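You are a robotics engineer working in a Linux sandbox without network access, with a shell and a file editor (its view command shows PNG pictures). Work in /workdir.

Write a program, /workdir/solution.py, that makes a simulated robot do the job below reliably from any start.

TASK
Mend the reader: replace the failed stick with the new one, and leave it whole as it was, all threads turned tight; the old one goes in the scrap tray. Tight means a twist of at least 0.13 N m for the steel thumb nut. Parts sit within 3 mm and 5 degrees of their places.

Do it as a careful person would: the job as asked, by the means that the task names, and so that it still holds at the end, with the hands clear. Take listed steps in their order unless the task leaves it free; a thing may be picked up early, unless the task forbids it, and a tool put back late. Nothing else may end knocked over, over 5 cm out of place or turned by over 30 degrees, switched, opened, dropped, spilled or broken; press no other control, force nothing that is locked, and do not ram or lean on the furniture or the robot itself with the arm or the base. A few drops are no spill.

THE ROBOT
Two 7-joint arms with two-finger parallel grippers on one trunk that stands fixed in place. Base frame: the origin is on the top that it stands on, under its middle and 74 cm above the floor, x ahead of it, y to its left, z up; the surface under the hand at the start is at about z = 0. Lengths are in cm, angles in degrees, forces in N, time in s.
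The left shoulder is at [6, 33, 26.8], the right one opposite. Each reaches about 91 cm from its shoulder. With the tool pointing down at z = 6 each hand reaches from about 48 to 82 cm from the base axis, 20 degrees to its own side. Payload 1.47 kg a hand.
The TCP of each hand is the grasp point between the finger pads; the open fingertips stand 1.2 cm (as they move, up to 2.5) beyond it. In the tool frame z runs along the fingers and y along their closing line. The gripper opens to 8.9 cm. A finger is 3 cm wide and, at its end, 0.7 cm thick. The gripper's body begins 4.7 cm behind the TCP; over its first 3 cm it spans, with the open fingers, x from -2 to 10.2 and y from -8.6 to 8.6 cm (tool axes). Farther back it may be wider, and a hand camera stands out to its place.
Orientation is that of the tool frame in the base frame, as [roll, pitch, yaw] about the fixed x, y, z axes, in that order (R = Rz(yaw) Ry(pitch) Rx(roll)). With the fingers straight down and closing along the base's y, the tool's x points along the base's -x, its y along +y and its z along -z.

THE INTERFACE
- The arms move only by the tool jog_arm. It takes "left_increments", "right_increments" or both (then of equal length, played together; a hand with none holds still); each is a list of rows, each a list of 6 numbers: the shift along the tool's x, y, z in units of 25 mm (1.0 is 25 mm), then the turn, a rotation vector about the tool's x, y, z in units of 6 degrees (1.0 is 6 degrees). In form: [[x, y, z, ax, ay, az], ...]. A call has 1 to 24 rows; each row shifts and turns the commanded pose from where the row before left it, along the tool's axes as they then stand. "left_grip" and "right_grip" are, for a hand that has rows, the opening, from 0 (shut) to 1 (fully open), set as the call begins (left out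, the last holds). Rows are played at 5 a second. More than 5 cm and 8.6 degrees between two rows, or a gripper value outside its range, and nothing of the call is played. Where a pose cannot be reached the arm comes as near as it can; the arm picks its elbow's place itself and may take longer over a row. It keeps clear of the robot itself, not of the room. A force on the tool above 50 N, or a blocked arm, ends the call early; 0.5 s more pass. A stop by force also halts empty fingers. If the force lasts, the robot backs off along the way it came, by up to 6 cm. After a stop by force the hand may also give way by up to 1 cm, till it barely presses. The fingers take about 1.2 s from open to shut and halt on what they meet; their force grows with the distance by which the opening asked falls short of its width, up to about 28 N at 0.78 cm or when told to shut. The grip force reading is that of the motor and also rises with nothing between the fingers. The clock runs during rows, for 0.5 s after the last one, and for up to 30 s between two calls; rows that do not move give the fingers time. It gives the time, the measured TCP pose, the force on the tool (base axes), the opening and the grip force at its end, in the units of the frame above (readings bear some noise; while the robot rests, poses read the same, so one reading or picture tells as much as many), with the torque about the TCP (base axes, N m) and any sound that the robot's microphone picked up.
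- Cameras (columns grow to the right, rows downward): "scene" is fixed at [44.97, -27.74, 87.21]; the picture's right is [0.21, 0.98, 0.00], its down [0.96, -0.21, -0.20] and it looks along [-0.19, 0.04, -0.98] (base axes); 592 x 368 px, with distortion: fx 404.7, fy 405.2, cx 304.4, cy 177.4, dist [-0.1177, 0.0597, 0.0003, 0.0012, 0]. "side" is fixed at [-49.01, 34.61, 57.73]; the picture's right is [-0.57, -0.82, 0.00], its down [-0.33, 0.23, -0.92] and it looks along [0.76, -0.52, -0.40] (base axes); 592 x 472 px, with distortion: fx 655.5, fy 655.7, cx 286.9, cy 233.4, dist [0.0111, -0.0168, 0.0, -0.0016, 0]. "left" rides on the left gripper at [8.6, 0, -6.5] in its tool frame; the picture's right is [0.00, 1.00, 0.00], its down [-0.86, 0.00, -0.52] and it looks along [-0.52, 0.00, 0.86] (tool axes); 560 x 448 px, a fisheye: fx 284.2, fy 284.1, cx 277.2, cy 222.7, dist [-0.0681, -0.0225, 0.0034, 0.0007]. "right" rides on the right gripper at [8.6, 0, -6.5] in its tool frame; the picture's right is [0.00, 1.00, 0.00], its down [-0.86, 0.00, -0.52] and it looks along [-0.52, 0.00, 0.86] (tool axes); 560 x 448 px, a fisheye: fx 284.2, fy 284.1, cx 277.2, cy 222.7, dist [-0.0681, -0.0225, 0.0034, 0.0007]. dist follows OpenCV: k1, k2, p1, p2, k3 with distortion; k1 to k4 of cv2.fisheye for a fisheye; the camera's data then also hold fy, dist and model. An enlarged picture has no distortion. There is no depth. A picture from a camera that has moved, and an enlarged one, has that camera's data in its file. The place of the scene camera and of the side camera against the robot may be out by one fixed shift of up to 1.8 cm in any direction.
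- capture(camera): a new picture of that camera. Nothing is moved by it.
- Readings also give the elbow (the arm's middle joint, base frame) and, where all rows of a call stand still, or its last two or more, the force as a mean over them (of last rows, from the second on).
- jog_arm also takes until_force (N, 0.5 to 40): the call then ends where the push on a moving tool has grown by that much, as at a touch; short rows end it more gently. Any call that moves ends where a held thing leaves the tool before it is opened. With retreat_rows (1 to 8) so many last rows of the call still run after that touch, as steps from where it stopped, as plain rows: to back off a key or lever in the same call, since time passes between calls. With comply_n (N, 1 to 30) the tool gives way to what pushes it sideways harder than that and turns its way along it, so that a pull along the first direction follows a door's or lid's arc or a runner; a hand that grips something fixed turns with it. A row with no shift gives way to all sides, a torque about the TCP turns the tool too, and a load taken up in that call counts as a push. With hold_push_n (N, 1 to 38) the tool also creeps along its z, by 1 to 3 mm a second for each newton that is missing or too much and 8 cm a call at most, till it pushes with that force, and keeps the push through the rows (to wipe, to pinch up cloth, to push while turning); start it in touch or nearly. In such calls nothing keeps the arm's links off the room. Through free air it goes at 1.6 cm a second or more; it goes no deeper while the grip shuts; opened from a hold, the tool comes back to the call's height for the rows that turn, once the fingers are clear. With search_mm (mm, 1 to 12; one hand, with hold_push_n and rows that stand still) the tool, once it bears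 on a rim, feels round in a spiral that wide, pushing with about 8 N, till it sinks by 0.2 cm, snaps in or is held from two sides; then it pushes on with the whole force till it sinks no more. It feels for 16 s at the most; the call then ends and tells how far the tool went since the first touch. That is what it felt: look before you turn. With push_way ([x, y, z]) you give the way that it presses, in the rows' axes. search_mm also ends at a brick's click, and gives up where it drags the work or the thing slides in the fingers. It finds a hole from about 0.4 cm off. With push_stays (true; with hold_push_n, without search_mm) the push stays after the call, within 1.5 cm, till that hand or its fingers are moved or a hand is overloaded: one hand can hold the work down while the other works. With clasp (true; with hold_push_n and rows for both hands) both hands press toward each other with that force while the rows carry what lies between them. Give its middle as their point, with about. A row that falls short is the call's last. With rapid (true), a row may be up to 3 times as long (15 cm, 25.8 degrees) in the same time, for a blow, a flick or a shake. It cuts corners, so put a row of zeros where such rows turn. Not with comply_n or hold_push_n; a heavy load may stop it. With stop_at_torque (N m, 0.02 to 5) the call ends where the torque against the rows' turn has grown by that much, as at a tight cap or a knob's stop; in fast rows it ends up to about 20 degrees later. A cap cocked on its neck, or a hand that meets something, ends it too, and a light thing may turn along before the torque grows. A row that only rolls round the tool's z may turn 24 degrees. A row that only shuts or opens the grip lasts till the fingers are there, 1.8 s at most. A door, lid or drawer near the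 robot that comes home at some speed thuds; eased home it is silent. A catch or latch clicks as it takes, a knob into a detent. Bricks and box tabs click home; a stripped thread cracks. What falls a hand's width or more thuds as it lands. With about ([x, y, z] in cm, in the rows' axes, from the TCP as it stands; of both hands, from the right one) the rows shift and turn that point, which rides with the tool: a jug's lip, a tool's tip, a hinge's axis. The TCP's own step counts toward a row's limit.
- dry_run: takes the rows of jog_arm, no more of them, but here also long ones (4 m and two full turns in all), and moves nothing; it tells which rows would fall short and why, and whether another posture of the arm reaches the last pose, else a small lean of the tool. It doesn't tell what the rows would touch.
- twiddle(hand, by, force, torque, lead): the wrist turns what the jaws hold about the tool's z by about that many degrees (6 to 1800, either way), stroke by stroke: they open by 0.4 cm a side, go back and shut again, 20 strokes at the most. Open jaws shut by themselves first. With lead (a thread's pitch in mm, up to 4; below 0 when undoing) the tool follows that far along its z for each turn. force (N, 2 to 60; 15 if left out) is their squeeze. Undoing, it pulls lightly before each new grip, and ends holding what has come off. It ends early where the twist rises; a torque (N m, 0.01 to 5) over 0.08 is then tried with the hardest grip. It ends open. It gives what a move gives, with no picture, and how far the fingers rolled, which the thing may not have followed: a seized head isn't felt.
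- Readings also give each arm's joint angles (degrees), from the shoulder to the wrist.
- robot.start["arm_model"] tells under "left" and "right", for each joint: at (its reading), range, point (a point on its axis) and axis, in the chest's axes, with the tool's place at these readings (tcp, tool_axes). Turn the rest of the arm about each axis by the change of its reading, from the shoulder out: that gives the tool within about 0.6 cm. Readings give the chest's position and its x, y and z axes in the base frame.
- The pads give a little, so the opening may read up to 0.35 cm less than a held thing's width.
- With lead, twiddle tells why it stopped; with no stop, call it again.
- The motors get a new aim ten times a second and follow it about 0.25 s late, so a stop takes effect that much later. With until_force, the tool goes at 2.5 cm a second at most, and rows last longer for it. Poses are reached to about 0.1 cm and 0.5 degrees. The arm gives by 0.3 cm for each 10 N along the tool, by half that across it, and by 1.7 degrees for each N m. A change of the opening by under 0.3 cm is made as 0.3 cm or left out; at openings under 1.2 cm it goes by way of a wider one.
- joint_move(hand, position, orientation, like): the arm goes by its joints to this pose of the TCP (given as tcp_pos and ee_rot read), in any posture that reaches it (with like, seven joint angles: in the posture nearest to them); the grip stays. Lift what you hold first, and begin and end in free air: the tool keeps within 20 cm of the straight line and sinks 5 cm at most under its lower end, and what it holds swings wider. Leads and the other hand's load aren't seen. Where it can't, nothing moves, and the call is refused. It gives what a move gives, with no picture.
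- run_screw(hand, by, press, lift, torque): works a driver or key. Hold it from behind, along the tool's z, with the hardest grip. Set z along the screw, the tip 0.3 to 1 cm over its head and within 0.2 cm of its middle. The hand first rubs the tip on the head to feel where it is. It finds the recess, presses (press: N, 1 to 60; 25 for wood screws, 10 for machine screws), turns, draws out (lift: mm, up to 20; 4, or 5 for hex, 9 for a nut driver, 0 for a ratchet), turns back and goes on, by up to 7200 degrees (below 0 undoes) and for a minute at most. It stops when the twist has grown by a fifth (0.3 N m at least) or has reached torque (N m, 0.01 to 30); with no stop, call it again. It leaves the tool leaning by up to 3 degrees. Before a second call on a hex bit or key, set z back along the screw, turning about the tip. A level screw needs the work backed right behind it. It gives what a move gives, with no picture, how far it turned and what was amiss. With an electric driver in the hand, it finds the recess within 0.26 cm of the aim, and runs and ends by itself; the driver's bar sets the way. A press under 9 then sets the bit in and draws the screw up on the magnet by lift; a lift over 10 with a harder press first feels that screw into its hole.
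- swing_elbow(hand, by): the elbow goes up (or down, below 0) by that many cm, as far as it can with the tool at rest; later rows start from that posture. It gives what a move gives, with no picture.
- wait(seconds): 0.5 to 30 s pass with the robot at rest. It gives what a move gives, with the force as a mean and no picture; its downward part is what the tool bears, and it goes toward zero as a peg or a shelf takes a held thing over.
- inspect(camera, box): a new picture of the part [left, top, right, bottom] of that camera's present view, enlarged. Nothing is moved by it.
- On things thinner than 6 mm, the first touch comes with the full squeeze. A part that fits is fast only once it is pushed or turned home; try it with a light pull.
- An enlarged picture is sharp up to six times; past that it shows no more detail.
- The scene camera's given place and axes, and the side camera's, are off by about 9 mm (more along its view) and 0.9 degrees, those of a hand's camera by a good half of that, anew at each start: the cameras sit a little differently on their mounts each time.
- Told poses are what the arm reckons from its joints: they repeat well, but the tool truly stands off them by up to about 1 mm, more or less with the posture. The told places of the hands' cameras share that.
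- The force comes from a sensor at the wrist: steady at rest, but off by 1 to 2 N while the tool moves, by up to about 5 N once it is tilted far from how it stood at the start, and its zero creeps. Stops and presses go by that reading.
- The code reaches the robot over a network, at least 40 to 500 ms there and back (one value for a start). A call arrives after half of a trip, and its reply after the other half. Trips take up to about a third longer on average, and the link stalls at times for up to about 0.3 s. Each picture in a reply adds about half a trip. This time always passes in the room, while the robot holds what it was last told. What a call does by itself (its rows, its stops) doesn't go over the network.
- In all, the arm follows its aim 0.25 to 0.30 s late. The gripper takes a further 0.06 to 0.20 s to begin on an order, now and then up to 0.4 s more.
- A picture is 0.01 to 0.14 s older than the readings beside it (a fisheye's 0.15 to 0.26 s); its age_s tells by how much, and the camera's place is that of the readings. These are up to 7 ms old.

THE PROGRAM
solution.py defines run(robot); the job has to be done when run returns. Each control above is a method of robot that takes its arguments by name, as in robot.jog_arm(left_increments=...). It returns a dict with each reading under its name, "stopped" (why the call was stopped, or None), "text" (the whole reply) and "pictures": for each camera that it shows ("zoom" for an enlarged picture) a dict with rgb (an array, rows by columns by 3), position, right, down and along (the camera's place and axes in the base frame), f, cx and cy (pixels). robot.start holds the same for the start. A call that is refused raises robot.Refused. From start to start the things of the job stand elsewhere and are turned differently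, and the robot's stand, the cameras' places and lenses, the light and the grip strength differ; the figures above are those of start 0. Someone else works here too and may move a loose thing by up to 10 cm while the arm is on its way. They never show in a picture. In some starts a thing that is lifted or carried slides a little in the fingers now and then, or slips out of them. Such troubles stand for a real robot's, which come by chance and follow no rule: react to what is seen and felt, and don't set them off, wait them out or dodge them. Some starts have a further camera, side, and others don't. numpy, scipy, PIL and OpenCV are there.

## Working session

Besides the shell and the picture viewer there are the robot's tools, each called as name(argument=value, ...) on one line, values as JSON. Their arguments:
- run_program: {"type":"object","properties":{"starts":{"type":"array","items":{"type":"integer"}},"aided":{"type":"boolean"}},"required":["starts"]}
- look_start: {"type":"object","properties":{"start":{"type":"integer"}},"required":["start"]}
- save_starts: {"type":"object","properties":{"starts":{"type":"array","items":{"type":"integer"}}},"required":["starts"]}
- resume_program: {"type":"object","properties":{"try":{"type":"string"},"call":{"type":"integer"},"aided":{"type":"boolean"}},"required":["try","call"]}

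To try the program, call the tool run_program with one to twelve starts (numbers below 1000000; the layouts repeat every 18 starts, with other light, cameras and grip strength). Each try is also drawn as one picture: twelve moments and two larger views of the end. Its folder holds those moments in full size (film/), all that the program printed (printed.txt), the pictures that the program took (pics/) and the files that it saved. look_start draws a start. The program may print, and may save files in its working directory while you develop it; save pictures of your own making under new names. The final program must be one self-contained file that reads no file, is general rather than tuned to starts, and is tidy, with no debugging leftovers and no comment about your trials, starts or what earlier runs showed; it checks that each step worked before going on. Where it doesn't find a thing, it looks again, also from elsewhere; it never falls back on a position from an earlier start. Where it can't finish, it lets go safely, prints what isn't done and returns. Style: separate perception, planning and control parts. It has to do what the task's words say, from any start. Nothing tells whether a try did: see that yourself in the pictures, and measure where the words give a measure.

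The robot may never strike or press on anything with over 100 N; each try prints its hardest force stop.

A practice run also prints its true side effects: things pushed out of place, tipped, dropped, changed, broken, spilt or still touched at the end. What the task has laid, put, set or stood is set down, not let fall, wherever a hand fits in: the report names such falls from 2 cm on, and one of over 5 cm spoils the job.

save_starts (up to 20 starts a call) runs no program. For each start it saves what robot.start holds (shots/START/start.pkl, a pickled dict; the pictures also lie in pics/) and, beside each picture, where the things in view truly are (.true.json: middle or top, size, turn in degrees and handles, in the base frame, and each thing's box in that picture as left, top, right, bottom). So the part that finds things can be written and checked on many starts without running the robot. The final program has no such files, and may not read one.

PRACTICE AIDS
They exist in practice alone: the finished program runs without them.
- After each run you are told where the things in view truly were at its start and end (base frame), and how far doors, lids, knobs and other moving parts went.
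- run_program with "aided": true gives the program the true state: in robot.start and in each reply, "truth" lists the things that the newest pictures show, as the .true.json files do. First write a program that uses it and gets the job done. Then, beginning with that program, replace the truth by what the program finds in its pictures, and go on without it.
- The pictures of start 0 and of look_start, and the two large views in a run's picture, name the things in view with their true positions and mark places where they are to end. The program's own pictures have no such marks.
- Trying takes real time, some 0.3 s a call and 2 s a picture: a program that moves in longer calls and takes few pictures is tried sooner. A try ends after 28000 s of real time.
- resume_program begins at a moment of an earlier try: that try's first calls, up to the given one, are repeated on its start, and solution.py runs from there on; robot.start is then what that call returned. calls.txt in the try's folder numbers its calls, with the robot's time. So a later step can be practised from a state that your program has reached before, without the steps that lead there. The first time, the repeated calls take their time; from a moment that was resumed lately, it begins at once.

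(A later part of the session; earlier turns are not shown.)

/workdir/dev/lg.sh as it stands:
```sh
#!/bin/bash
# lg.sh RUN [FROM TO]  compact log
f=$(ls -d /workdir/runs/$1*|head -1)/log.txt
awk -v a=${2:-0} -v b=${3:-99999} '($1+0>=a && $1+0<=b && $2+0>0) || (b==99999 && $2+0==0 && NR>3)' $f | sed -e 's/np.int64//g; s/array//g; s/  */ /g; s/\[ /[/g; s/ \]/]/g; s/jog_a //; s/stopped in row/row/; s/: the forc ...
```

```bash
cd /workdir; cat src/46_handler.py; cat dev/tail.py
```

```text
class Handler(Scout):
    """Takes parts, carries them and sets them down."""

    HOVER = 4.5     # how far over its work a hand stops to look
    TRIES = ((0, 0), (0, 0.1), (0, -0.1), (0.12, 0), (-0.12, 0))

    def __init__(self, robot):
        super().__init__(robot)
        self.parking = Parking(self.arms, self.world, self.floor)

    def goals(self, places, grasp):
        """The tool poses that put a part, held like this, in each place, and their costs."""
        return np.array([self.world.at(place) @ grasp for place in places]), np.array([p.cost for p in places])

    def reach_for(self, name, places=(), swing=0.0, place_swing=0.0):
        """Brings an open hand over a part and measures it; gives the arm and the grasp.

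        places: where the part may have to go next.
        """
        world = self.world
        for _ in range(5):
            free_yaw = not SHAPES[name].repeat and world.root(name) != "reader"
            options = [(turn(z=yaw), *grasp) for yaw in range(0, 360, 30 if free_yaw else 360)
                       for grasp in grasps_of(name)]
            hand, index = self.planner.choose_visit(
                [world.pose(name) @ spin @ grasp for spin, grasp, _ in options], swing=swing,
                goals=(lambda k: self.goals(places, options[k][1])) if places else None, goal_swing=place_swing,
                extra=np.array([cost for _, _, cost in options]))
            spin, grasp, _ = options[index]
            world.put(name, world.offset(name) @ spin, world.parent(name))
            arm, tool = self.use(hand), world.pose(name) @ grasp
            arm.grip(GRASPS[name].opening)
            self.travel(arm, raised(tool, self.HOVER), tool, swing)
            if self.locate(arm, name, world.pose(name) if world.root(name) == "reader" else None):
                return arm, grasp
        raise Failure(f"the {name} does not stay where it is seen")

    def come_down(self, arm, tool, way=UP):
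        """Brings the fingers round a part, from that side; tells whether they got there freely."""
        above = shift(*2.4 * way) @ tool
        if arm.feel(above, 6, 0.5):
            return False
        arm.settle(above)
        arm.zero_force()
        return not arm.feel(tool, 5, 0.4) and arm.is_at(tool, 0.25) or arm.is_at(tool, 0.12)

    def close_on(self, arm, grasp):
        """Shuts the fingers hard; tells whether they hold something of the grasp's width."""
        arm.grip(grasp.width - 1)
        return abs(arm.opening - grasp.width) < 0.25

    def attach(self, arm, name, tool):
        """Notes that the fingers shut on the part at this tool pose, which centred and squared it."""
        held = inverse(tool) @ self.world.pose(name)
        square = turn(y=np.degrees(np.arctan2(held[0, 2], held[2, 2]))) @ turn(z=0 if held[1, 1] > 0 else 180)
        self.world.put(name, shift(held[0, 3], 0, held[2, 3]) @ square, arm.name)

    def release(self, arm, place):
        name = arm.load
        self.world.put(name, place.offset, place.parent)
        arm.grip(GRASPS[name].opening)
        arm.rise(self.HOVER)

    def take(self, name, places, place_swing=0.0):
        """Picks a part up; gives the arm that has it."""
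        world = self.world
        for _ in range(4):
            arm, grasp = self.reach_for(name, places, place_swing=place_swing)
            parent, offset = world.parent(name), world.offset(name)
            if self.come_down(arm, world.pose(name) @ grasp) and self.close_on(arm, GRASPS[name]):
                tool = arm.pose
                self.attach(arm, name, tool)
                arm.feel(raised(tool, 2.2), 9, 0.25)
                if arm.push[2] > -4:    # more would be the reader, caught on the part
                    return arm
                arm.feel(tool, 8, 0.3)
                world.put(name, offset, parent)
            arm.grip(GRASPS[name].opening)
            arm.rise(self.HOVER)
        raise Failure(f"the {name} could not be picked up")

    def carry_to(self, arm, places, swing=0.0):
        """Carries the load over one of its places, measures both and gives that place."""
        world, name = self.world, arm.load
        long_part = SHAPES[name].radius > 6
        for _ in range(5):
            tools, costs = self.goals(places, inverse(world.offset(name)))
            index = self.planner.choose_goal(arm.name, tools, costs, swing)
            place, hover = places[index], raised(tools[index], 3.0)
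            if place.parent and long_part:      # it would hide its place
                sides = np.array([hover @ shift(y=aside) for aside in (-7, 7)])
                hover = sides[self.planner.choose_goal(arm.name, sides)]
                hover = lifted(hover, self.planner.clear_height(arm.name, hover[None]))
            self.travel(arm, hover, tools[index], swing)
            focus = world.at(place) if place.parent == "reader" and not long_part else None
            if place.parent is None or self.locate(arm, place.parent, focus):
                self.check_load(arm)
                return place
        raise Failure(f"the place for the {name} does not stay where it is seen")

    def check_load(self, arm):
        """Measures how the load sits in the fingers, in which it may have slid."""
        for spans in ((0.4, 0, 0.3, 0, 5, 0), (1.2, 0, 0.8, 0, 16, 0)):
            if self.refit(arm, arm.load, spans):
                return

    def tool_for(self, arm, pose):
        return pose @ inverse(self.world.offset(arm.load))

    def height_over(self, arm, pose):
        return (inverse(pose) @ self.world.pose(arm.load))[2, 3]

    def set_down(self, arm, pose):
        """Lowers the load until it stands at this pose; tells whether it does."""
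        tool = self.tool_for(arm, pose)
        arm.settle(raised(tool, self.height_over(arm, pose)))
        if not arm.feel(raised(tool, 0.5), 5, 0.4):
            arm.feel(raised(tool, -0.4), 3.5, 0.1)
        return self.height_over(arm, pose) < 0.35

    def thread_on(self, arm, pose, depth):
        """Starts the load on studs or in a hole that it meets so far above this pose."""
        for x, y in self.TRIES:
            tool = self.tool_for(arm, pose @ shift(x, y))
            arm.move(raised(tool, self.height_over(arm, pose)), raised(tool, depth + 0.35), pace=1.5)
            arm.settle(raised(tool, depth + 0.35))
            arm.zero_force()
            for wiggled in (False, True):
                if wiggled:
                    arm.wiggle()
                arm.feel(raised(arm.aim, depth - 0.5 - self.height_over(arm, pose)), 4.5, 0.09)
                if self.height_over(arm, pose) < depth - 0.3:
                    return True
            arm.rise(0.5)
        return False

    def slide_on(self, arm, pose, depth):
        """Starts the load like that and lowers it all the way; tells whether it is down."""
        if not self.thread_on(arm, pose, depth):
            return False
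        arm.feel(raised(arm.aim, -self.height_over(arm, pose) - 0.1), 7, 0.12)
        return self.height_over(arm, pose) < 0.18

    def transfer(self, name, places, lower, swing=0.0, arm=None):
        """Takes a part, unless an arm has it already, and puts it in one of its places.

        places: gives those places.  lower: brings an arm's load down to a pose and tells whether it went.
        """
        for _ in range(5):
            try:
                choices = places()
                arm = arm or self.take(name, choices, swing)
                place = self.carry_to(arm, choices, swing)
                if lower(arm, self.world.at(place)):
                    self.release(arm, place)
                    if self.confirm(arm, name):
                        return arm
                    arm = None
                else:
                    arm.rise(2.5)
                    if place.parent is None:
                        self.floor.block(carry(place.offset, SHAPES[name].corners()))
            except Dropped as drop:
                print(f"{drop}; looking for it")
                self.after_drop(name)
                arm = None
        raise Failure(f"the {name} does not go into its place")

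    def confirm(self, arm, name):
        """Looks whether a part that was let go sits in its place."""
        world = self.world
        parent, meant = world.parent(name), world.offset(name)
        self.locate(arm, name, world.pose(name) if world.root(name) == "reader" else None)
        if parent is None:
            return True
        seen = self.refit(arm, name, (0.5, 0.5, 0, 0, 0, 3 * bool(SHAPES[name].repeat)))
        distance, angle = apart(meant, world.offset(name))
        print("CONFIRM", name, seen, between(meant, world.offset(name)).round(2))
        if SHAPES[name].repeat < 360:   # it is centred by its bore or pin
            world.put(name, meant, parent)
        return parent == "tray" or seen and distance < 0.35 and angle < 2.5

    def after_drop(self, name):
        arm = next(arm for arm in self.arms.values() if not arm.at_rest)
        arm.grip(GRASPS[name].opening)
        self.find(arm, name)

    def park(self, name, arm=None):
        """Moves a part to the bare table."""
        self.transfer(name, lambda: self.parking.places(name), self.set_down, arm=arm)


# ---------------------------------------------------------------- DEV TAIL (not in the final build)
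import os, pickle, json, time, traceback
np.set_printoptions(precision=2, suppress=True, linewidth=200)
_LOG = None; _R = None; _print = print
TRUE = {"reader": "reader base", "hood": "fan hood", "heat sink": "heat sink", "plug": "retaining plug", "old stick": "failed stick",
        "new stick": "new stick", "tray": "scrap tray", "first nut": "steel thumb nut", "second nut": "steel thumb nut"}
MIDDLE = {"reader": (0, 0, 1.95), "hood": (0, 0, 1.2), "heat sink": (0, 0, .85), "plug": (0, 0, .22), "old stick": (-.28, 0, .4),
          "new stick": (-.28, 0, .4), "tray": (0, 0, 1.1), "first nut": (0, 0, .55), "second nut": (0, 0, .55)}
def log(*a):
    _LOG.write(f'{_R.n:4d} {_R.t:6.1f} ' + ' '.join(str(x) for x in a) + '\n'); _LOG.flush()
def print(*a):
    _print(f'[{_R.n} {_R.t:.0f}s]', *a); log('PRINT', *a)
def vs_truth(name, pose):
    T = [t for t in (_R.truth or []) if t['name'] == TRUE[name] and 'centre' in t]
    if not T: return ''
    c = carry(pose, MIDDLE[name]); t = min(T, key=lambda t: np.linalg.norm(c - t['centre']))
    dy = wrap(2 * (yaw_of(pose) - t['yaw'] + 90 * ('stick' in name))) / 2
    return f"ERR {c - t['centre']} yaw {dy:.1f} tilt {t['tilt']}"
class Proxy:
    def __init__(s, robot):
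        s.robot, s.Refused, s.n, s.t, s.truth, s.last = robot, robot.Refused, 0, robot.start['time_s'], robot.start.get('truth'), dict(robot.start)
        s.start = robot.start
    def __getattr__(s, name):
        def call(**k):
            s.n += 1
            try: r = getattr(s.robot, name)(**k)
            except s.Refused as e:
                log('REFUSED', name, e); raise
            s.t = r.get('time_s', s.t); s.truth = r.get('truth') or s.truth
            s.last.update({a: b for a, b in r.items() if a not in ('pictures', 'truth')})
            hands = [h for h in HANDS if h + '_increments' in k or k.get('hand') == h]
            for h in hands:
                rows = np.array(k.get(h + '_increments', [[0] * 6])) * Arm.ROW_UNITS
                opts = {a: (round(b * 8.9, 2) if a.endswith('grip') else b) for a, b in k.items() if not a.endswith('increments') and a not in ('hand', 'position', 'orientation', 'like', 'push_way')}
                log(' ', name[:5], h[0], len(rows), rows.sum(0), *[f'{a.split("_")[-1]}={b}' for a, b in opts.items()], '->', r[h + '_tcp_pos'], r[h + '_ee_rot'], 'F', r[h + '_force'], 'T', r[h + '_wrist_torque'], 'w', r[h + '_grip_width'],
                    ('q ' + str(np.round(r[h + '_joint angles']).astype(int)) if np.abs(rows[:, :3]).sum() > 5 or name == 'joint_move' else ''), ('HEARD ' + str(r['heard'])) if r.get('heard') else '', ('STOP ' + r['stopped'][:110]) if r.get('stopped') else '')
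            if not hands and name == 'wait': log('  wait', *[(r[h + '_force'], r[h + '_wrist_torque']) for h in HANDS], r.get('heard') or '')
            elif not hands and r.get('heard'): log('  HEARD', r['heard'])
            return r
        return call
def overlay(view, shape, pose, tag, others=()):
    o = Outline(view, shape, pose, 3, others); im = np.ascontiguousarray(view.rgb[:, :, ::-1])
    if len(o.points):
        e, s = o.nearest_edges(np.zeros(len(o.points)), 1.5); tol = max(1., .03 * view.scale(place_of(pose)))
        for p, ee, ss in zip(o.pixels, e, s):
            cv2.circle(im, tuple(int(v) for v in p * 16), 18, (0, 255, 0) if abs(ee) < tol and ss > .35 else (0, 0, 255), -1, cv2.LINE_AA, 4)
    cv2.putText(im, f'{_R.n} {tag}', (3, 16), 0, .55, (0, 255, 255), 2)
    cv2.imwrite(f'o_{_R.n:04d}.jpg', im)
_views = {}
def _keep(view, **k):
    pickle.dump(dict(lens=view.lens, png=cv2.imencode('.png', view.rgb)[1], pose=view.pose, tool=view.tool, truth=_R.truth, places=dict(_JOB.world.places),
                     screens=[(s.normals, s.offsets) for s in view.screens if isinstance(s, Solid)], **k), open(f'v_{_R.n:04d}.pkl', 'wb'))
_view = Scout.view
def _v(self, arm, points=None):
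    v = _views['last'] = _view(self, arm, points); return v
Scout.view = _v
_rate = Scout.rate
def _r(self, arm, name, guess, focus=None):
    rating, pose = _rate(self, arm, name, guess, focus)
    log('RATE', name, arm and arm.name, f'{rating:.2f}', place_of(pose), f'yaw {yaw_of(pose):.1f}', 'moved', between(guess, pose), vs_truth(name, pose))
    overlay(_views['last'], self.world.shape(name), pose, f'{name} {rating:.2f}', self.world.solids(without=[name, *self.world.riders(name)]))
    _keep(_views['last'], kind='rate', name=name, guess=guess, result=pose)
    return Sighting(rating, pose)
Scout.rate = _r
_refit = Scout.refit
def _f(self, arm, name, spans):
    before = self.world.pose(name); ok = _refit(self, arm, name, spans); pose = self.world.pose(name); fit = _views['fit']
    log('REFIT', name, 'on', self.world.parent(name), ok, f'rating {fit.found:.2f}', 'moved', between(before, fit.pose), vs_truth(name, fit.pose))
    overlay(_views['last'], SHAPES[name], fit.pose, f'refit {name} {fit.found:.2f}', self.world.solids(without=[name]))
    _keep(_views['last'], kind='refit', name=name, guess=before, result=fit.pose, spans=spans)
    return ok
Scout.refit = _f
_best_fit = best_fit
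def best_fit(*a, **k):
    r = _best_fit(*a, **k); _views['fit'] = Fit(r[1], 0, r[0]); return r
_fit_mount = fit_mount
def fit_mount(views, shape, poses, mount):
    r = _fit_mount(views, shape, poses, mount)
    log('MOUNT', len(views), between(mount, r[0]), f'miss {r[2]:.2f}', place_of(r[1]), yaw_of(r[1]).round(2), vs_truth('reader', r[1])); return r
def _trace(cls, name, show=lambda a, r: ''):
    f = getattr(cls, name)
    def g(self, *a, **k):
        t = time.process_time()
        try: r = f(self, *a, **k)
        except Failure as e:
            log('FAIL in', name, e); raise
        log(name.upper(), show(a, r), f'cpu {time.process_time() - t:.1f}'); return r
    setattr(cls, name, g)
_trace(Planner, 'route', lambda a, r: (a[0], place_of(a[1]), f'top {max(p[2, 3] for p in r[0]):.1f} cost {r[1]:.1f}'))
_trace(Planner, 'approach', lambda a, r: (r[1].round(), f'{r[2]:.1f}'))
_trace(Planner, 'choose_visit', lambda a, r: r); _trace(Planner, 'choose_pair', lambda a, r: r)
for _n in ('come_down', 'close_on', 'set_down', 'thread_on', 'slide_on'): _trace(Handler, _n, lambda a, r: r)
def _floor_png(job):
    f = job.floor; im = np.zeros((*f.grid.shape, 3), np.uint8); im[f.known] = 90; im[f.clutter] = (0, 0, 200)
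    im[..., 1] = np.maximum(im[..., 1], np.clip(f.terrain(job.world) * 25, 0, 255)); cv2.imwrite('floor.png', im.transpose(1, 0, 2))
def _state(job):
    return dict(places=dict(job.world.places), floor={k: getattr(job.floor, k) for k in ('known', 'clutter', 'heights')}, n=_R.n, t=_R.t, last=dict(_R.last), aims={h: a.aim for h, a in job.arms.items()},
                arms={h: (a.mount, a.at_rest) for h, a in job.arms.items()}, extra={k: v for k, v in job.__dict__.items() if k not in ('world', 'floor', 'arms', 'planner', 'parking', 'overhead', 'robot')})
_Job = Job
class Job(_Job):
    def __init__(self, robot):
        global _JOB
        _JOB = self; super().__init__(robot); self.first_step = 0
        if _STATE:
            self.world.places.update(_STATE['places']); self.floor.__dict__.update(_STATE['floor']); self.__dict__.update(_STATE['extra'])
            for h, a in self.arms.items():
                a.mount, a.at_rest = _STATE['arms'][h]; a.read(_STATE['last']); a.aim = _STATE.get('aims', {}).get(h, a.pose)
            self.first_step = _CFG['step']
    def steps(self):
        def wrapped(i, label, step):
            def go():
                pickle.dump(_state(self), open(f'state_{i:02d}.pkl', 'wb')); log('=====', i, label); _print(f'== {i} [{_R.n} {_R.t:.0f}s] {label}')
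                if i >= _CFG.get('stop', 99): raise SystemExit
                if i == self.first_step and _CFG.get('probe'):
                    exec(open(_CFG['probe']).read(), globals(), {'job': self, 'robot': _R})
                step(); _floor_png(self)
            return go
        return [(label, wrapped(i, label, step)) for i, (label, step) in enumerate(super().steps())][self.first_step:]
    def let_go(self):
        log(traceback.format_exc())
        if not _CFG.get('no_let_go'): super().let_go()
_run = run
def run(robot):
    global _LOG, _R, _STATE, _CFG
    _CFG = CONFIG; _LOG = open('log.txt', 'w'); _R = Proxy(robot); _STATE = None
    if robot.start['time_s'] > 0:
        d = '/workdir/runs/' + _CFG['run']; _R.start = pickle.load(open(d + '/start.pkl', 'rb')); _STATE = pickle.load(open(f"{d}/state_{_CFG['step']:02d}.pkl", 'rb')); _R.n = _STATE['n']; _R.last = dict(_STATE['last'])
        assert abs(_STATE['t'] - robot.start['time_s']) < 1, (_STATE['t'], robot.start['time_s'])
    pickle.dump(dict(_R.start), open('start.pkl', 'wb')); t = time.time()
    try: _run(_R)
    except SystemExit: pass
    except Exception: log(traceback.format_exc()); _print(traceback.format_exc()[-1500:])
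    _print(f'END calls {_R.n} sim {_R.t:.0f} real {time.time() - t:.0f} cpu {time.process_time():.0f}')
```

```bash
cd /workdir; cat src/50_job.py; cat dev/p_twist.py
```

```text
# ======================================================================================
# The job
# ======================================================================================

class Job(Handler):
    SWING = 23.5        # how far the jaws may roll to each side beside the hood
    TIGHT = 0.2         # N m; the task asks for 0.13 at least
    PRESSES = (25, 32, 36)      # how hard the reader is held down, from try to try

    def __init__(self, robot):
        super().__init__(robot)
        self.seats = dict(SEATS)

    def steps(self):
        first, second = NUTS
        return [("find the reader, the new stick and the tray", self.survey),
                ("undo the first nut", lambda: self.unscrew(first)),
                ("put the first nut aside", lambda: self.park(first)),
                ("undo the second nut", lambda: self.unscrew(second)),
                ("put the second nut aside", lambda: self.park(second)),
                ("take the hood off", lambda: self.park("hood")),
                ("take the heat sink off", lambda: self.park("heat sink")),
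                ("look into the reader", self.look_inside),
                ("pull the plug", self.pull_plug),
                ("draw the old stick from its socket", self.unseat_stick),
                ("put the old stick in the tray", self.scrap_stick),
                ("lay the new stick in", self.lay_stick),
                ("push the new stick home", self.seat_stick),
                ("push the plug in", self.fit_plug),
                ("put the heat sink on", lambda: self.fit_cover("heat sink")),
                ("put the hood on", lambda: self.fit_cover("hood")),
                ("put the first nut on", lambda: self.fit_nut(first)),
                ("tighten the first nut", lambda: self.tighten(first)),
                ("put the second nut on", lambda: self.fit_nut(second)),
                ("tighten the second nut", lambda: self.tighten(second)),
                ("check the work", self.check)]

    def seat(self, name):
        return self.world.pose("reader") @ self.seats[name]

    # ---- finding things

    def survey(self):
        world = self.world
        for name in SEATS:
            if name != "new stick":
                world.put(name, SEATS[name], "reader")
        self.discover("reader")
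        self.map_table()
        for hand in HANDS[::-1]:
            self.calibrate(self.use(hand))
        self.rest(self.arms[HANDS[0]])
        self.align_overhead()
        self.discover("tray")
        self.discover("new stick")
        self.floor.forget()
        self.map_table()

    def look_over(self, name):
        """Looks at a thing from straight above; gives the arm that did."""
        for _ in range(4):
            pose = self.world.pose(name)
            tools = [flat(*place_of(pose)[:2], 12, yaw_of(pose)) @ pointing_down(roll) for roll in range(0, 360, 45)]
            hand, index = self.planner.choose_visit(tools)
            arm = self.use(hand)
            self.travel(arm, tools[index])
            if self.locate(arm, name):
                return arm
        raise Failure(f"the {name} does not stay where it is seen")

    def look_inside(self):
        """Only the open reader shows at which end its socket is."""
        before = self.world.pose("reader")
        self.look_over("reader")
        if apart(before, self.world.pose("reader"))[1] > 90:
            for name in ("heat sink", "hood", *NUTS):
                self.seats[name] = turn(z=180) @ self.seats[name]

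    # ---- nuts

    def grab_nut(self, nut, way):
        """Puts open jaws round a nut, rolled back for a stroke; gives the arm and that pose."""
        for _ in range(3):
            arm, grasp = self.reach_for(nut, swing=self.SWING)
            start = self.seat(nut) @ grasp @ turn(z=-way * self.SWING)
            if self.come_down(arm, start):
                return arm, start
            arm.rise(self.HOVER)
        raise Failure(f"the fingers can't get round the {nut}")

    def stroke(self, arm, way, rows=2, squeeze=0.4, **options):
        """Shuts the jaws and rolls them through one stroke; way 1 tightens and -1 undoes."""
        roll = [0, 0, 0, 0, 0, way * 2 * self.SWING / rows]
        stopped = arm.jog([STILL] + [roll] * rows, NUT_GRASP.width - squeeze, **options)
        if abs(arm.opening - NUT_GRASP.width) > 0.3:
            raise Failure("the nut is not between the fingers")
        return stopped

    def swing_back(self, arm, start):
        roll = np.clip(between(arm.aim, start)[5] / 2, -24, 24)
        arm.jog([STILL] + [[0, 0, 0, 0, 0, roll]] * 2, NUT_GRASP.width + 0.6)

    def unscrew(self, nut):
        arm, start = self.grab_nut(nut, -1)
        for count in range(1, 80):
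            self.stroke(arm, -1)
            if count >= 42 and count % 3 == 0 and self.comes_free(arm):
                arm.grip(NUT_GRASP.opening)
                arm.rise(self.HOVER)
                self.world.put(nut, raised(self.seats[nut], THREAD_LENGTH), "reader")
                return
            self.swing_back(arm, start)
        raise Failure(f"the {nut} does not come off its thread")

    @staticmethod
    def comes_free(arm):
        """Pulls lightly at what the jaws hold, and lets it down again."""
        rest, lift = arm.force, arm.step_along(UP, 0.13)
        arm.jog([lift, lift, STILL, STILL])
        pull = rest[2] - arm.force[2]
        arm.jog([-lift, -lift])
        return pull < 1.6

    def fit_nut(self, nut):
        place = Place("reader", raised(self.seats[nut], THREAD_LENGTH))
        self.transfer(nut, lambda: [place], functools.partial(self.slide_on, depth=STUD_TOP - place.offset[2, 3]),
                      self.SWING)

    def tighten(self, nut):
        """Runs a nut down until a fresh stroke meets the full twist at once."""
        arm, start = self.grab_nut(nut, 1)
        near_seat = False
        for count in range(80):
            near_seat = near_seat or count >= 36
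            stopped = self.stroke(arm, 1, *(12, 1.0) if near_seat else (2, 0.4), stop_at_torque=self.TIGHT)
            print("TIGHTEN", count, stopped, arm.torque, between(start, arm.pose).round(2))
            if stopped and near_seat and between(start, arm.pose)[5] < 8:
                break
            near_seat = near_seat or bool(stopped)
            self.swing_back(arm, start)
        else:
            raise Failure(f"the {nut} does not come tight")
        arm.grip(NUT_GRASP.opening)
        arm.rise(self.HOVER)
        self.world.put(nut, self.seats[nut], "reader")
        if not self.confirm(arm, nut):
            raise Failure(f"the {nut} is tight but not down on the hood")

    # ---- covers

    def fit_cover(self, name):
        place = Place("reader", self.seats[name])
        self.transfer(name, lambda: [place], functools.partial(self.slide_on, depth=STUD_TOP - place.offset[2, 3]))

    # ---- work with two hands

    def take_places(self, holds, works):
        """Brings one hand near a hold on the reader and the other near its work on it.

        Gives the holding arm, its tool pose, the working arm and its pose in the reader's frame.
        """
        world = self.world
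        for _ in range(4):
            hand, *chosen = self.planner.choose_pair(*[[(world.pose("reader") @ pose, *rest) for pose, *rest in options]
                                                       for options in (holds, works)])
            holder, worker = self.use(hand), self.arms[other_hand(hand)]
            hold, work = holds[chosen[0]], works[chosen[1]]
            if self.stand_by(holder, *hold[:2]):
                tool = world.pose("reader") @ hold[0]
                if self.stand_by(worker, *work[:2]):
                    return holder, tool, worker, work[0]
            self.stand_back(holder, worker)
        raise Failure("the reader does not stay where it is seen")

    def stand_by(self, arm, pose, opening):
        tool = self.world.pose("reader") @ pose
        arm.grip(opening)
        self.travel(arm, tool @ shift(z=-5.5), tool)
        return self.locate(arm, "reader")

    def stand_back(self, holder, worker):
        """Draws the free hands back along their fingers, and sends the holding one away."""
        for arm in (worker, holder):
            if not arm.at_rest and not arm.load:
                arm.move(arm.pose @ shift(z=-8), pace=1.5)
        self.rest(holder)

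    def join_in(self, worker, work, grasp):
        """Grips with the second hand once the first has its hold; tells whether that went well."""
        if not self.locate(worker, "reader", self.world.pose("reader") @ work):
            return False
        tool = self.world.pose("reader") @ work
        return self.come_down(worker, tool, -tool[:3, 2]) and self.close_on(worker, grasp)

    @staticmethod
    def press_down(arm, tool, force):
        """Leans shut fingers on the reader until they bear this force."""
        if arm.feel(raised(tool, 0.7), 6, 0.5):
            return False
        arm.zero_force()
        arm.feel(raised(tool, -0.4), 4, 0.15)
        return arm.is_at(tool, 0.4) and arm.bear(force)

    def pull_plug(self):
        grasp = GRASPS["plug"]
        works = [(SEATS["plug"] @ turn(z=yaw) @ pose, grasp.opening, cost + abs(yaw) / 40)
                 for yaw in (0, -25, 25) for pose, cost in grasps_of("plug")]
        for force in self.PRESSES:
            holder, hold, worker, work = self.take_places(stick_presses(), works)
            to_socket = self.world.pose("reader")[:3, 0]    # a press away from it would unseat the stick
            if self.press_down(holder, hold, force * UP - 3 * to_socket) and self.join_in(worker, work, grasp):
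                tool = worker.pose
                if worker.urge(UP, 0.6 * force + 5, 1.2):
                    worker.feel(raised(tool, 1.6), 8, 0.2)
                if worker.push[2] > -3.5 and abs(worker.opening - grasp.width) < 0.25:
                    self.attach(worker, "plug", tool)
                worker.ease()
            holder.ease()
            if not worker.load:
                worker.grip(grasp.opening)
            self.stand_back(holder, worker)
            if worker.load:
                return self.park_plug(worker)
        raise Failure("the plug does not come out")

    def park_plug(self, arm):
        """The plug can't stand on its pin, so it is stood in the bore of a nut."""
        places = [Place(nut, flat(0, 0, NUT_HEIGHT, yaw)) for nut in NUTS for yaw in range(0, 360, 45)]
        self.transfer("plug", lambda: places, functools.partial(self.slide_on, depth=PIN_LENGTH), arm=arm)

    def fit_plug(self):
        places = [Place("reader", SEATS["plug"] @ turn(z=yaw), abs(yaw) / 40) for yaw in (0, -20, 20)]
        self.transfer("plug", lambda: places, self.push_plug)

    def push_plug(self, arm, pose):
        if not self.thread_on(arm, pose, 0.7):
            return False
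        clicked = arm.urge(-UP, 30, self.height_over(arm, pose) + 0.3)
        print("PLUG", clicked, arm.heard, arm.push, self.height_over(arm, pose))
        arm.ease()
        return True

    def slide_stick(self, name, way, travel, force):
        """Pushes (way 1) or pulls (-1) the stick in the bay while the other hand holds the reader down."""
        works = [(self.world.offset(name) @ shift(-0.1) @ pose, STICK_GRASP.opening, cost)
                 for pose, cost in grasps_of(name)]
        holder, hold, worker, work = self.take_places(plate_presses(), works)
        if self.press_down(holder, hold, force * UP) and self.join_in(worker, work, STICK_GRASP):
            if way > 0:
                worker.bear(4 * UP)
            clicked = worker.urge(way * self.world.pose("reader")[:3, 0], force + 3, travel)
            print("SLIDE", clicked, worker.heard, worker.push)
            worker.ease()
        worker.grip(STICK_GRASP.opening)
        holder.ease()
        self.stand_back(holder, worker)
        self.measure_stick(worker, name)

    def measure_stick(self, arm, name):
        """How far the stick lies behind its seat."""
        seat = self.seats[name]
        self.world.put(name, seat @ shift(-STICK_TRAVEL / 2), "reader")
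        self.locate(arm, "reader")
        if not self.refit(arm, name, (0.7, 0.15, 0.2, 0, 2, 0)):
            raise Failure(f"the {name} is not in the bay")
        self.locate(arm, "reader")
        print("STICK", between(seat, self.world.offset(name)).round(2))

    def stick_gap(self, name):
        return self.seats[name][0, 3] - self.world.offset(name)[0, 3]

    def unseat_stick(self):
        self.measure_stick(self.look_over("reader"), "old stick")
        for force in self.PRESSES:
            if self.stick_gap("old stick") > STICK_TRAVEL - 0.1:
                return
            self.slide_stick("old stick", -1, STICK_TRAVEL - self.stick_gap("old stick"), force)
        if self.stick_gap("old stick") < STICK_TRAVEL - 0.15:
            raise Failure("the old stick does not leave its socket")

    def seat_stick(self):
        for force in self.PRESSES:
            self.slide_stick("new stick", 1, self.stick_gap("new stick") + 0.6, force)
            if self.stick_gap("new stick") < 0.12:
                self.world.put("new stick", self.seats["new stick"], "reader")
                return
        raise Failure("the new stick does not go home")

    # ---- sticks

    def scrap_stick(self):
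        places = [Place("tray", flat(x, 0, TRAY_FLOOR, yaw) @ shift(0.28), abs(x) / 2)
                  for x in (0, -1.2, 1.2) for yaw in (0, 180)]
        self.transfer("old stick", lambda: places, self.set_down)

    def lay_stick(self):
        place = Place("reader", SEATS["new stick"] @ shift(-STICK_TRAVEL - 0.04))
        self.transfer("new stick", lambda: [place], functools.partial(self.slide_on, depth=0.45))

    # ---- the end

    def check(self):
        arm = self.look_over("reader")
        for arm in self.arms.values():
            self.rest(arm)

    def let_go(self):
        """Sets down what is still held and takes the hands away."""
        for arm in self.arms.values():
            try:
                if arm.load:
                    self.park(arm.load, arm)
                if not arm.at_rest:
                    arm.grip(arm.opening + 1.2)
                    arm.glide([arm.pose @ shift(z=-8)], 1.0)
            except Failure as trouble:
                print(f"The {arm.name} hand could not be cleared: {trouble}.")


def run(robot):
    job = Job(robot)
    steps = job.steps()
    for index, (label, step) in enumerate(steps):
        try:
            step()
        except Failure as trouble:
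            print(f"Could not {label}: {trouble}.")
            job.let_go()
            print("Not done: " + "; ".join(label for label, _ in steps[index:]) + ".")
            return
    print("The reader is mended.")
arm, start = job.grab_nut('first nut', 1)
arm.grip(1.1); arm.strained=True
arm.call('wait', seconds=1); t0=arm.torque[2]
for k in range(40):
    arm.jog([[0,0,0,0,0,0.5]]+[STILL]*3)
    print('TW', k, round(between(start,arm.aim)[5],2), round(between(start,arm.pose)[5],2), round(arm.torque[2]-t0,3), arm.push, arm.heard)
    if abs(arm.torque[2]-t0)>0.42: break
arm.ease()
for k in range(14):
    arm.strained=True
    arm.jog([[0,0,0,0,0,-0.5]]+[STILL]*3)
    print('UN', k, round(between(start,arm.aim)[5],2), round(between(start,arm.pose)[5],2), round(arm.torque[2]-t0,3), arm.push, arm.heard)
arm.ease()
arm.grip(3.2); arm.rise(4.5)
job.tighten('first nut')
```

```bash
cd /workdir; cat runs/029_start19/printed.txt | cut -c1-200 | head -60; dev/lg.sh 029_start19 577 604 | cut -c1-230; cat dev/build.py; cat dev/ev.sh; nproc; free -g
```

```text
== 11 [486 857s] lay the new stick in
[506 887s] CONFIRM new stick True [-0.17  0.01  0.02  0.01  0.04  0.22]
== 12 [506 887s] push the new stick home
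[536 952s] SLIDE True snap [2.1 6.2 3.5]
[577 1009s] STICK [ 0.14  0.05 -0.1  -0.06  0.09 -0.01]
== 13 [577 1009s] push the plug in
[599 1049s] PLUG True snap [-5.4  1.9 12.6] -0.1676409135783512
[604 1053s] CONFIRM plug True [ 0.03  0.   -0.    0.02 -0.01  0.  ]
== 14 [604 1053s] put the heat sink on
[621 1079s] CONFIRM heat sink True [ 0.01  0.    0.01  0.   -0.   -0.05]
== 15 [621 1079s] put the hood on
[638 1106s] CONFIRM hood True [ 0.03 -0.   -0.01 -0.06 -0.06  0.01]
== 16 [638 1106s] put the first nut on
[655 1134s] CONFIRM first nut True [-0.02  0.03 -0.    0.01 -0.03 -0.  ]
== 17 [655 1134s] tighten the first nut
[661 1143s] TIGHTEN 0 None [0.07 0.   0.01] [-0.04 -0.03 -0.01  0.16  0.26 47.02]
[663 1146s] TIGHTEN 1 None [-0.06  0.06 -0.01] [-0.02 -0.01  0.05  0.26  0.3  46.72]
[665 1148s] TIGHTEN 2 None [-0.01  0.02  0.02] [-0.02 -0.04 -0.01  0.07  0.22 47.42]
[667 1152s] TIGHTEN 3 None [ 0.09 -0.04 -0.01] [-0.03 -0.02  0.06  0.15  0.03 46.92]
[669 1155s] TIGHTEN 4 None [-0.01  0.04 -0.01] [-0.02 -0.01 -0.02  0.06 -0.01 47.12]
[671 1158s] TIGHTEN 5 None [-0.06  0.02  0.01] [-0.01  0.    0.02  0.11  0.13 47.32]
[673 1162s] TIGHTEN 6 None [ 0.    0.06 -0.02] [-0.04 -0.03  0.01  0.07  0.22 46.92]
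[675 1165s] TIGHTEN 7 None [ 0.07  0.04 -0.02] [ 0.    0.    0.03  0.02  0.08 47.12]
[677 1169s] TIGHTEN 8 None [0.02 0.03 0.  ] [-0.05 -0.07  0.06  0.1  -0.11 46.92]
[679 1172s] TIGHTEN 9 None [-0.03  0.04  0.02] [-0.01 -0.06 -0.05  0.25  0.07 47.52]
[681 1176s] TIGHTEN 10 None [-0.08  0.01  0.02] [-0.03 -0.1   0.03 -0.07  0.27 47.12]
[683 1179s] TIGHTEN 11 None [-0.07  0.    0.01] [-0.01 -0.06 -0.    0.07  0.22 46.92]
[685 1182s] TIGHTEN 12 None [-0.05  0.03  0.01] [-0.02 -0.07 -0.   -0.07  0.27 47.22]
[687 1186s] TIGHTEN 13 None [ 0.01  0.03 -0.02] [-0.02 -0.07 -0.    0.07  0.22 46.92]
[689 1189s] TIGHTEN 14 None [-0.04  0.02 -0.02] [-0.01 -0.06  0.02 -0.07  0.27 47.02]
[691 1194s] TIGHTEN 15 None [-0.06  0.02 -0.02] [-0.01 -0.11  0.07  0.16  0.26 47.12]
[693 1197s] TIGHTEN 16 None [-0.04  0.01  0.02] [-0.04 -0.09 -0.08  0.16  0.26 47.12]
[695 1200s] TIGHTEN 17 None [-0.04 -0.07  0.02] [-0.04 -0.08 -0.13  0.38  0.02 47.02]
[697 1204s] TIGHTEN 18 None [-0.07  0.04 -0.01] [-0.03 -0.08  0.03 -0.02  0.18 47.12]
[699 1207s] TIGHTEN 19 None [-0.04  0.   -0.01] [-0.03 -0.04 -0.   -0.02  0.18 47.12]
[701 1210s] TIGHTEN 20 None [-0.04  0.03  0.  ] [-0.05 -0.1  -0.01  0.07  0.22 47.02]
[703 1214s] TIGHTEN 21 None [-0.04  0.02  0.03] [-0.05 -0.1   0.05  0.07  0.22 47.02]
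[705 1217s] TIGHTEN 22 None [ 0.02  0.02 -0.01] [ 0.02 -0.03  0.02  0.15  0.03 47.22]
[707 1221s] TIGHTEN 23 None [-0.11  0.    0.02] [-0.02 -0.08  0.06  0.15  0.03 47.12]
[709 1225s] TIGHTEN 24 None [-0.02 -0.01 -0.02] [-0.03 -0.04  0.05  0.11  0.12 47.12]
[711 1229s] TIGHTEN 25 None [-0.01  0.05 -0.01] [-0.06 -0.05  0.03  0.15  0.03 47.02]
[713 1233s] TIGHTEN 26 None [-0.04  0.01 -0.02] [ 0.   -0.04  0.04 -0.12  0.14 47.12]
[715 1237s] TIGHTEN 27 None [ 0.    0.01 -0.02] [-0.   -0.09  0.05 -0.02  0.18 46.92]
[717 1242s] TIGHTEN 28 None [-0.03  0.02 -0.01] [-0.   -0.07  0.03  0.06 -0.01 47.12]
[719 1247s] TIGHTEN 29 None [-0.05 -0.02  0.  ] [ 0.02 -0.04 -0.    0.29 -0.02 47.22]
[721 1252s] TIGHTEN 30 None [-0.02  0.01  0.  ] [ 0.03 -0.04  0.04 -0.07  0.27 47.22]
[723 1257s] TIGHTEN 31 None [-0.03  0.    0.  ] [ 0.01 -0.07  0.04  0.11  0.12 47.02]
[725 1262s] TIGHTEN 32 None [-0.08  0.    0.03] [-0.04 -0.1   0.01  0.19 -0.06 47.12]
[727 1268s] TIGHTEN 33 None [-0.02 -0.04 -0.02] [ 0.01 -0.05  0.04  0.06 -0.01 47.12]
[729 1273s] TIGHTEN 34 None [-0.09  0.01  0.03] [-0.03 -0.08  0.04  0.29 -0.02 47.32]
[731 1278s] TIGHTEN 35 None [-0.03  0.03  0.  ] [-0.02 -0.07  0.05  0.21  0.16 47.02]
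[733 1284s] TIGHTEN 36 None [-0.12  0.01  0.03] [-0.03 -0.05  0.07  0.07  0.22 47.32]
[735 1291s] TIGHTEN 37 None [-0.09 -0.03 -0.01] [-0.02 -0.06  0.07  0.11  0.12 47.12]
[737 1296s] TIGHTEN 38 None [0.01 0.01 0.  ] [-0.05 -0.09  0.04  0.21  0.16 46.92]
[739 1301s] TIGHTEN 39 None [-0.01 -0.02  0.01] [-0.04 -0.08 -0.    0.11  0.12 46.92]
[741 1307s] TIGHTEN 40 None [-0.04  0.01  0.02] [-0.06 -0.11  0.04  0.16  0.26 47.12]
[743 1312s] TIGHTEN 41 None [-0.03  0.02  0.02] [-0.03 -0.1   0.04  0.03  0.31 47.12]
[745 1317s] TIGHTEN 42 None [ 0.01 -0.02  0.02] [-0.05 -0.1   0.03 -0.07  0.27 47.32]
[747 1322s] TIGHTEN 43 None [-0.03  0.03  0.  ] [-0.03 -0.08  0.03  0.06 -0.01 47.32]
[749 1327s] TIGHTEN 44 None [-0.07  0.06  0.  ] [-0.05 -0.07 -0.    0.06 -0.01 46.92]
 577 1009.2 RATE reader left 0.94 [32.83 -3.18 0] yaw -117.3 moved [0.03 0.01 0 0.18 -0.01 0] ERR [0.02 -0.08 -0.05] yaw -0.3 tilt 0
 577 1009.2 PRINT STICK [0.14 0.05 -0.1 -0.06 0.09 -0.01]
 577 1009.2 ===== 13 push the plug in
 577 1009.2 CHOOSE_VISIT ('left', (69))
 578 1012.8 l 1 [0 0 0 0 0 0] grip=2.6 -> [36.04, 22.1, 30.06] [-179.9, 0.2, 79.8] F [-0.1, -0.4, 0.5] T [0.05, -0.02, 0.0] w 2.6 
 578 1012.8 ROUTE ('left', ([46.29, 10.21, 8.32]), 'top 30.1 cost 0.0')
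 578 1012.8 APPROACH (([29., -3., 1., 102., 0., 81., 62.]), '0.0')
 579 1016.9 l 17 [-4.75 14.82 21.71 0.03 0.14 47.14] -> [46.37, 10.24, 8.23] [179.8, -0.1, 32.9] F [-0.4, -0.5, 0.1] T [0.07, -0.06, 0.0] w 2.6 q [26 12 3 129 -1 39 63] 
 580 1016.9 RATE first nut left 0.74 [45.99 10.02 0] yaw 62.8 moved [-0.01 0.01 0 0 0 0] ERR [-0.01 0.02 -0.05] yaw 88.8 tilt 0
 581 1018.9 l 6 [-0.03 -0.01 2.07 0.06 -0.03 0.04] force=6 -> [46.33, 10.27, 6.26] [179.8, -0.1, 32.9] F [-0.3, -0.5, 0.3] T [0.07, -0.05, 0.0] w 2.6 
 582 1021.0 l 8 [-0.02 0.01 2.41 0.06 -0.03 0.04] force=5 -> [46.36, 10.27, 3.88] [-179.8, 0.1, 32.9] F [-0.2, -0.4, 0.4] T [0.05, -0.04, 0.01] w 2.6 
 582 1021.0 COME_DOWN True
 583 1022.5 l 1 [0 0 0 0 0 0] grip=0.47 -> [46.37, 10.27, 3.89] [-179.8, 0.1, 32.9] F [-0.4, -0.2, 0.5] T [0.03, -0.07, 0.0] w 1.49 
 583 1022.5 CLOSE_ON True
 584 1025.0 l 10 [0.05 -0.01 -2.24 0.1 -0.05 -0.07] force=9 -> [46.43, 10.26, 6.12] [-179.8, 0.1, 32.9] F [-0.8, -0.2, 0.1] T [0.03, -0.12, 0.0] w 1.49 
 584 1025.0 ROUTE ('left', ([34.95, 0.97, 7.41]), 'top 8.5 cost 0.0')
 584 1025.0 APPROACH (([50., -9., -2., 108., -0., 81., 111.]), '0.0')
 585 1029.4 l 18 [-14.25 -1.84 -1.29 -0.43 -0.01 -29.84] -> [34.93, 1.02, 7.42] [179.8, -0.1, 62.6] F [-0.4, -0.6, 0.4] T [0.09, -0.06, 0.0] w 1.49 q [40 8 8 136 -2 36 112] 
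 586 1029.4 RATE reader left 0.91 [32.83 -3.11 -0.01] yaw -117.3 moved [-0.06 -0.03 -0.01 -0.01 0.02 -0.01] ERR [0.03 -0.01 -0.06] yaw -0.3 tilt 0
 587 1029.4 REFIT plug on left True rating 0.84 moved [0.21 -0.01 -0.17 0.01 -2.07 0] ERR [-0.07 -0.16 -0.12] yaw -30.4 tilt 1
 588 1031.2 l 4 [0.09 0.01 1.76 0.21 2.04 -0.03] -> [35.07, 1.09, 5.63] [179.8, -1.9, 62.6] F [-0.5, -0.6, 0.3] T [0.09, -0.08, 0.0] w 1.49 
 589 1033.6 l 11 [-0.03 0 0.83 0 0 0] force=4.5 -> [35.01, 1.11, 5.24] [179.8, -1.9, 62.6] F [-0.5, -0.4, 0.8] T [0.08, -0.06, 0.0] w 1.49 STOP row 9 (left hand) touch
 590 1034.8 wait ([-0.5, -0.6, 0.4], [0.09, -0.07, 0.0]) ([-0.1, 0.1, 0.0], [-0.02, -0.03, -0.02]) 
 591 1039.1 l 19 [-0.01 0 0.2 0 0 0] -> [35.01, 0.95, 5.01] [179.8, -2.0, 62.7] F [-1.3, -3.3, 0.0] T [-0.07, -0.06, 0.0] w 1.49 
 592 1040.1 l 2 [-0.14 0.07 0.03 0 0.1 -0.1] -> [35.01, 0.95, 5.01] [-180.0, -2.0, 62.8] F [-1.6, -2.6, 0.3] T [-0.02, 0.01, 0.0] w 1.49 
 593 1041.5 l 4 [-0.01 0 0.21 0 0 0] force=4.5 -> [35.04, 0.94, 4.87] [179.9, -2.0, 62.8] F [-2.0, -2.5, 1.2] T [-0.02, -0.05, -0.01] w 1.49 
 593 1041.5 THREAD_ON True
 594 1042.7 l 3 [0 0 0.14 0 0 0] -> [35.04, 0.94, 4.72] [179.9, -2.0, 62.8] F [-1.7, -2.4, 1.4] T [-0.05, 0.01, 0.0] w 1.49 
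 595 1043.9 l 3 [0 0 0.14 0 0 0] -> [35.05, 0.96, 4.56] [-180.0, -2.0, 62.8] F [-2.3, -2.3, 2.4] T [-0.01, -0.02, 0.0] w 1.49 
 596 1045.1 l 3 [0 0 0.14 0 0 0] -> [35.05, 0.96, 4.54] [-180.0, -2.1, 62.8] F [-2.5, -0.2, 5.8] T [0.04, 0.02, -0.01] w 1.49 
 597 1046.3 l 3 [-0.01 0 0.14 0 0 0] -> [35.05, 0.95, 4.53] [-180.0, -2.1, 62.8] F [-3.6, 1.0, 8.1] T [0.04, 0.01, -0.02] w 1.49 
 598 1047.5 l 3 [-0.01 0 0.14 0 0 0] -> [35.05, 0.95, 4.52] [-179.9, -2.1, 62.8] F [-4.1, 2.1, 10.8] T [0.02, 0.07, -0.02] w 1.49 
 599 1048.7 l 3 [-0.01 0 0.14 0 0 0] -> [35.04, 0.98, 4.43] [-180.0, -2.0, 62.8] F [-5.9, 1.3, 12.9] T [0.05, 0.09, -0.01] w 1.49 HEARD snap 
 599 1048.7 PRINT PLUG True snap [-5.4 1.9 12.6] -0.1676409135783512
 600 1049.8 l 3 [0.06 0 -0.45 0.17 0 -0.07] -> [35.03, 0.98, 4.43] [179.9, -2.0, 62.8] F [-2.1, -3.3, 0.7] T [-0.01, -0.05, 0.01] w 1.49 
 601 1051.0 l 1 [0 0 0 0 0 0] grip=2.6 -> [35.08, 1.07, 4.41] [179.9, -2.0, 62.8] F [-0.5, -0.1, 0.5] T [0.01, -0.08, 0.0] w 2.57 
 602 1052.6 l 5 [0.16 0 -4.5 0 0 0] -> [35.16, 1.07, 8.91] [179.9, -2.0, 62.8] F [-0.6, -0.3, 0.3] T [0.03, -0.09, 0.0] w 2.57 
 603 1052.6 RATE reader left 0.94 [32.92 -3.09 -0.01] yaw -117.6 moved [-0.06 0.07 -0.01 0.02 0.05 -0.31] ERR [0.02 0.01 -0.06] yaw -0.6 tilt 0
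 604 1052.6 REFIT plug on reader True rating 0.84 moved [0.03 0 0 0.02 -0.01 0] ERR [0.05 0.01 0.03] yaw -30.6 tilt 0
 604 1052.6 PRINT CONFIRM plug True [0.03 0 0 0.02 -0.01 0]
 604 1052.6 ===== 14 put the heat sink on
 604 1052.6 CHOOSE_VISIT ('left', (0))
"""python3 dev/build.py final | [run=025_start1 step=5 stop=9 probe=/path no_let_go=1]"""
import sys,glob,pickle
parts=[open(f).read().strip('\n') for f in sorted(glob.glob('/workdir/src/*.py'))]
text='\n\n\n'.join(parts)+'\n'
if sys.argv[1:]!=['final']:
    cfg={k:(int(v) if v.isdigit() else v) for k,v in (a.split('=') for a in sys.argv[1:])}
    if 'run' in cfg:
        cfg['run']=glob.glob('/workdir/runs/%03d*'%cfg['run'] if isinstance(cfg['run'],int) else '/workdir/runs/'+cfg['run'])[0].split('/')[-1]
        st=pickle.load(open(f"/workdir/runs/{cfg['run']}/state_{cfg['step']:02d}.pkl",'rb'))
        print('resume',cfg['run'],'call',st['n'],'t',st['t'],[l.strip() for l in open(f"/workdir/runs/{cfg['run']}/calls.txt") if l.split()[0]==str(st['n'])])
    text+=f'\nCONFIG = {cfg!r}\n'+open('/workdir/dev/tail.py').read()
compile(text,'solution.py','exec'); open('/workdir/solution.py','w').write(text)
#!/bin/bash
# ev.sh RUN [FROM TO] events only
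/workdir/dev/lg.sh "$@" | grep -v -E '^ ?[0-9]+ [0-9.]+ ([lr] [0-9]+ \[|wait|ROUTE|APPROACH|CHOOSE_VISIT|COME_DOWN True|CLOSE_ON True)' 
2
               total        used        free      shared  buff/cache   available
Mem:               3           0           3           0           0           3
Swap:              0           0           0
```

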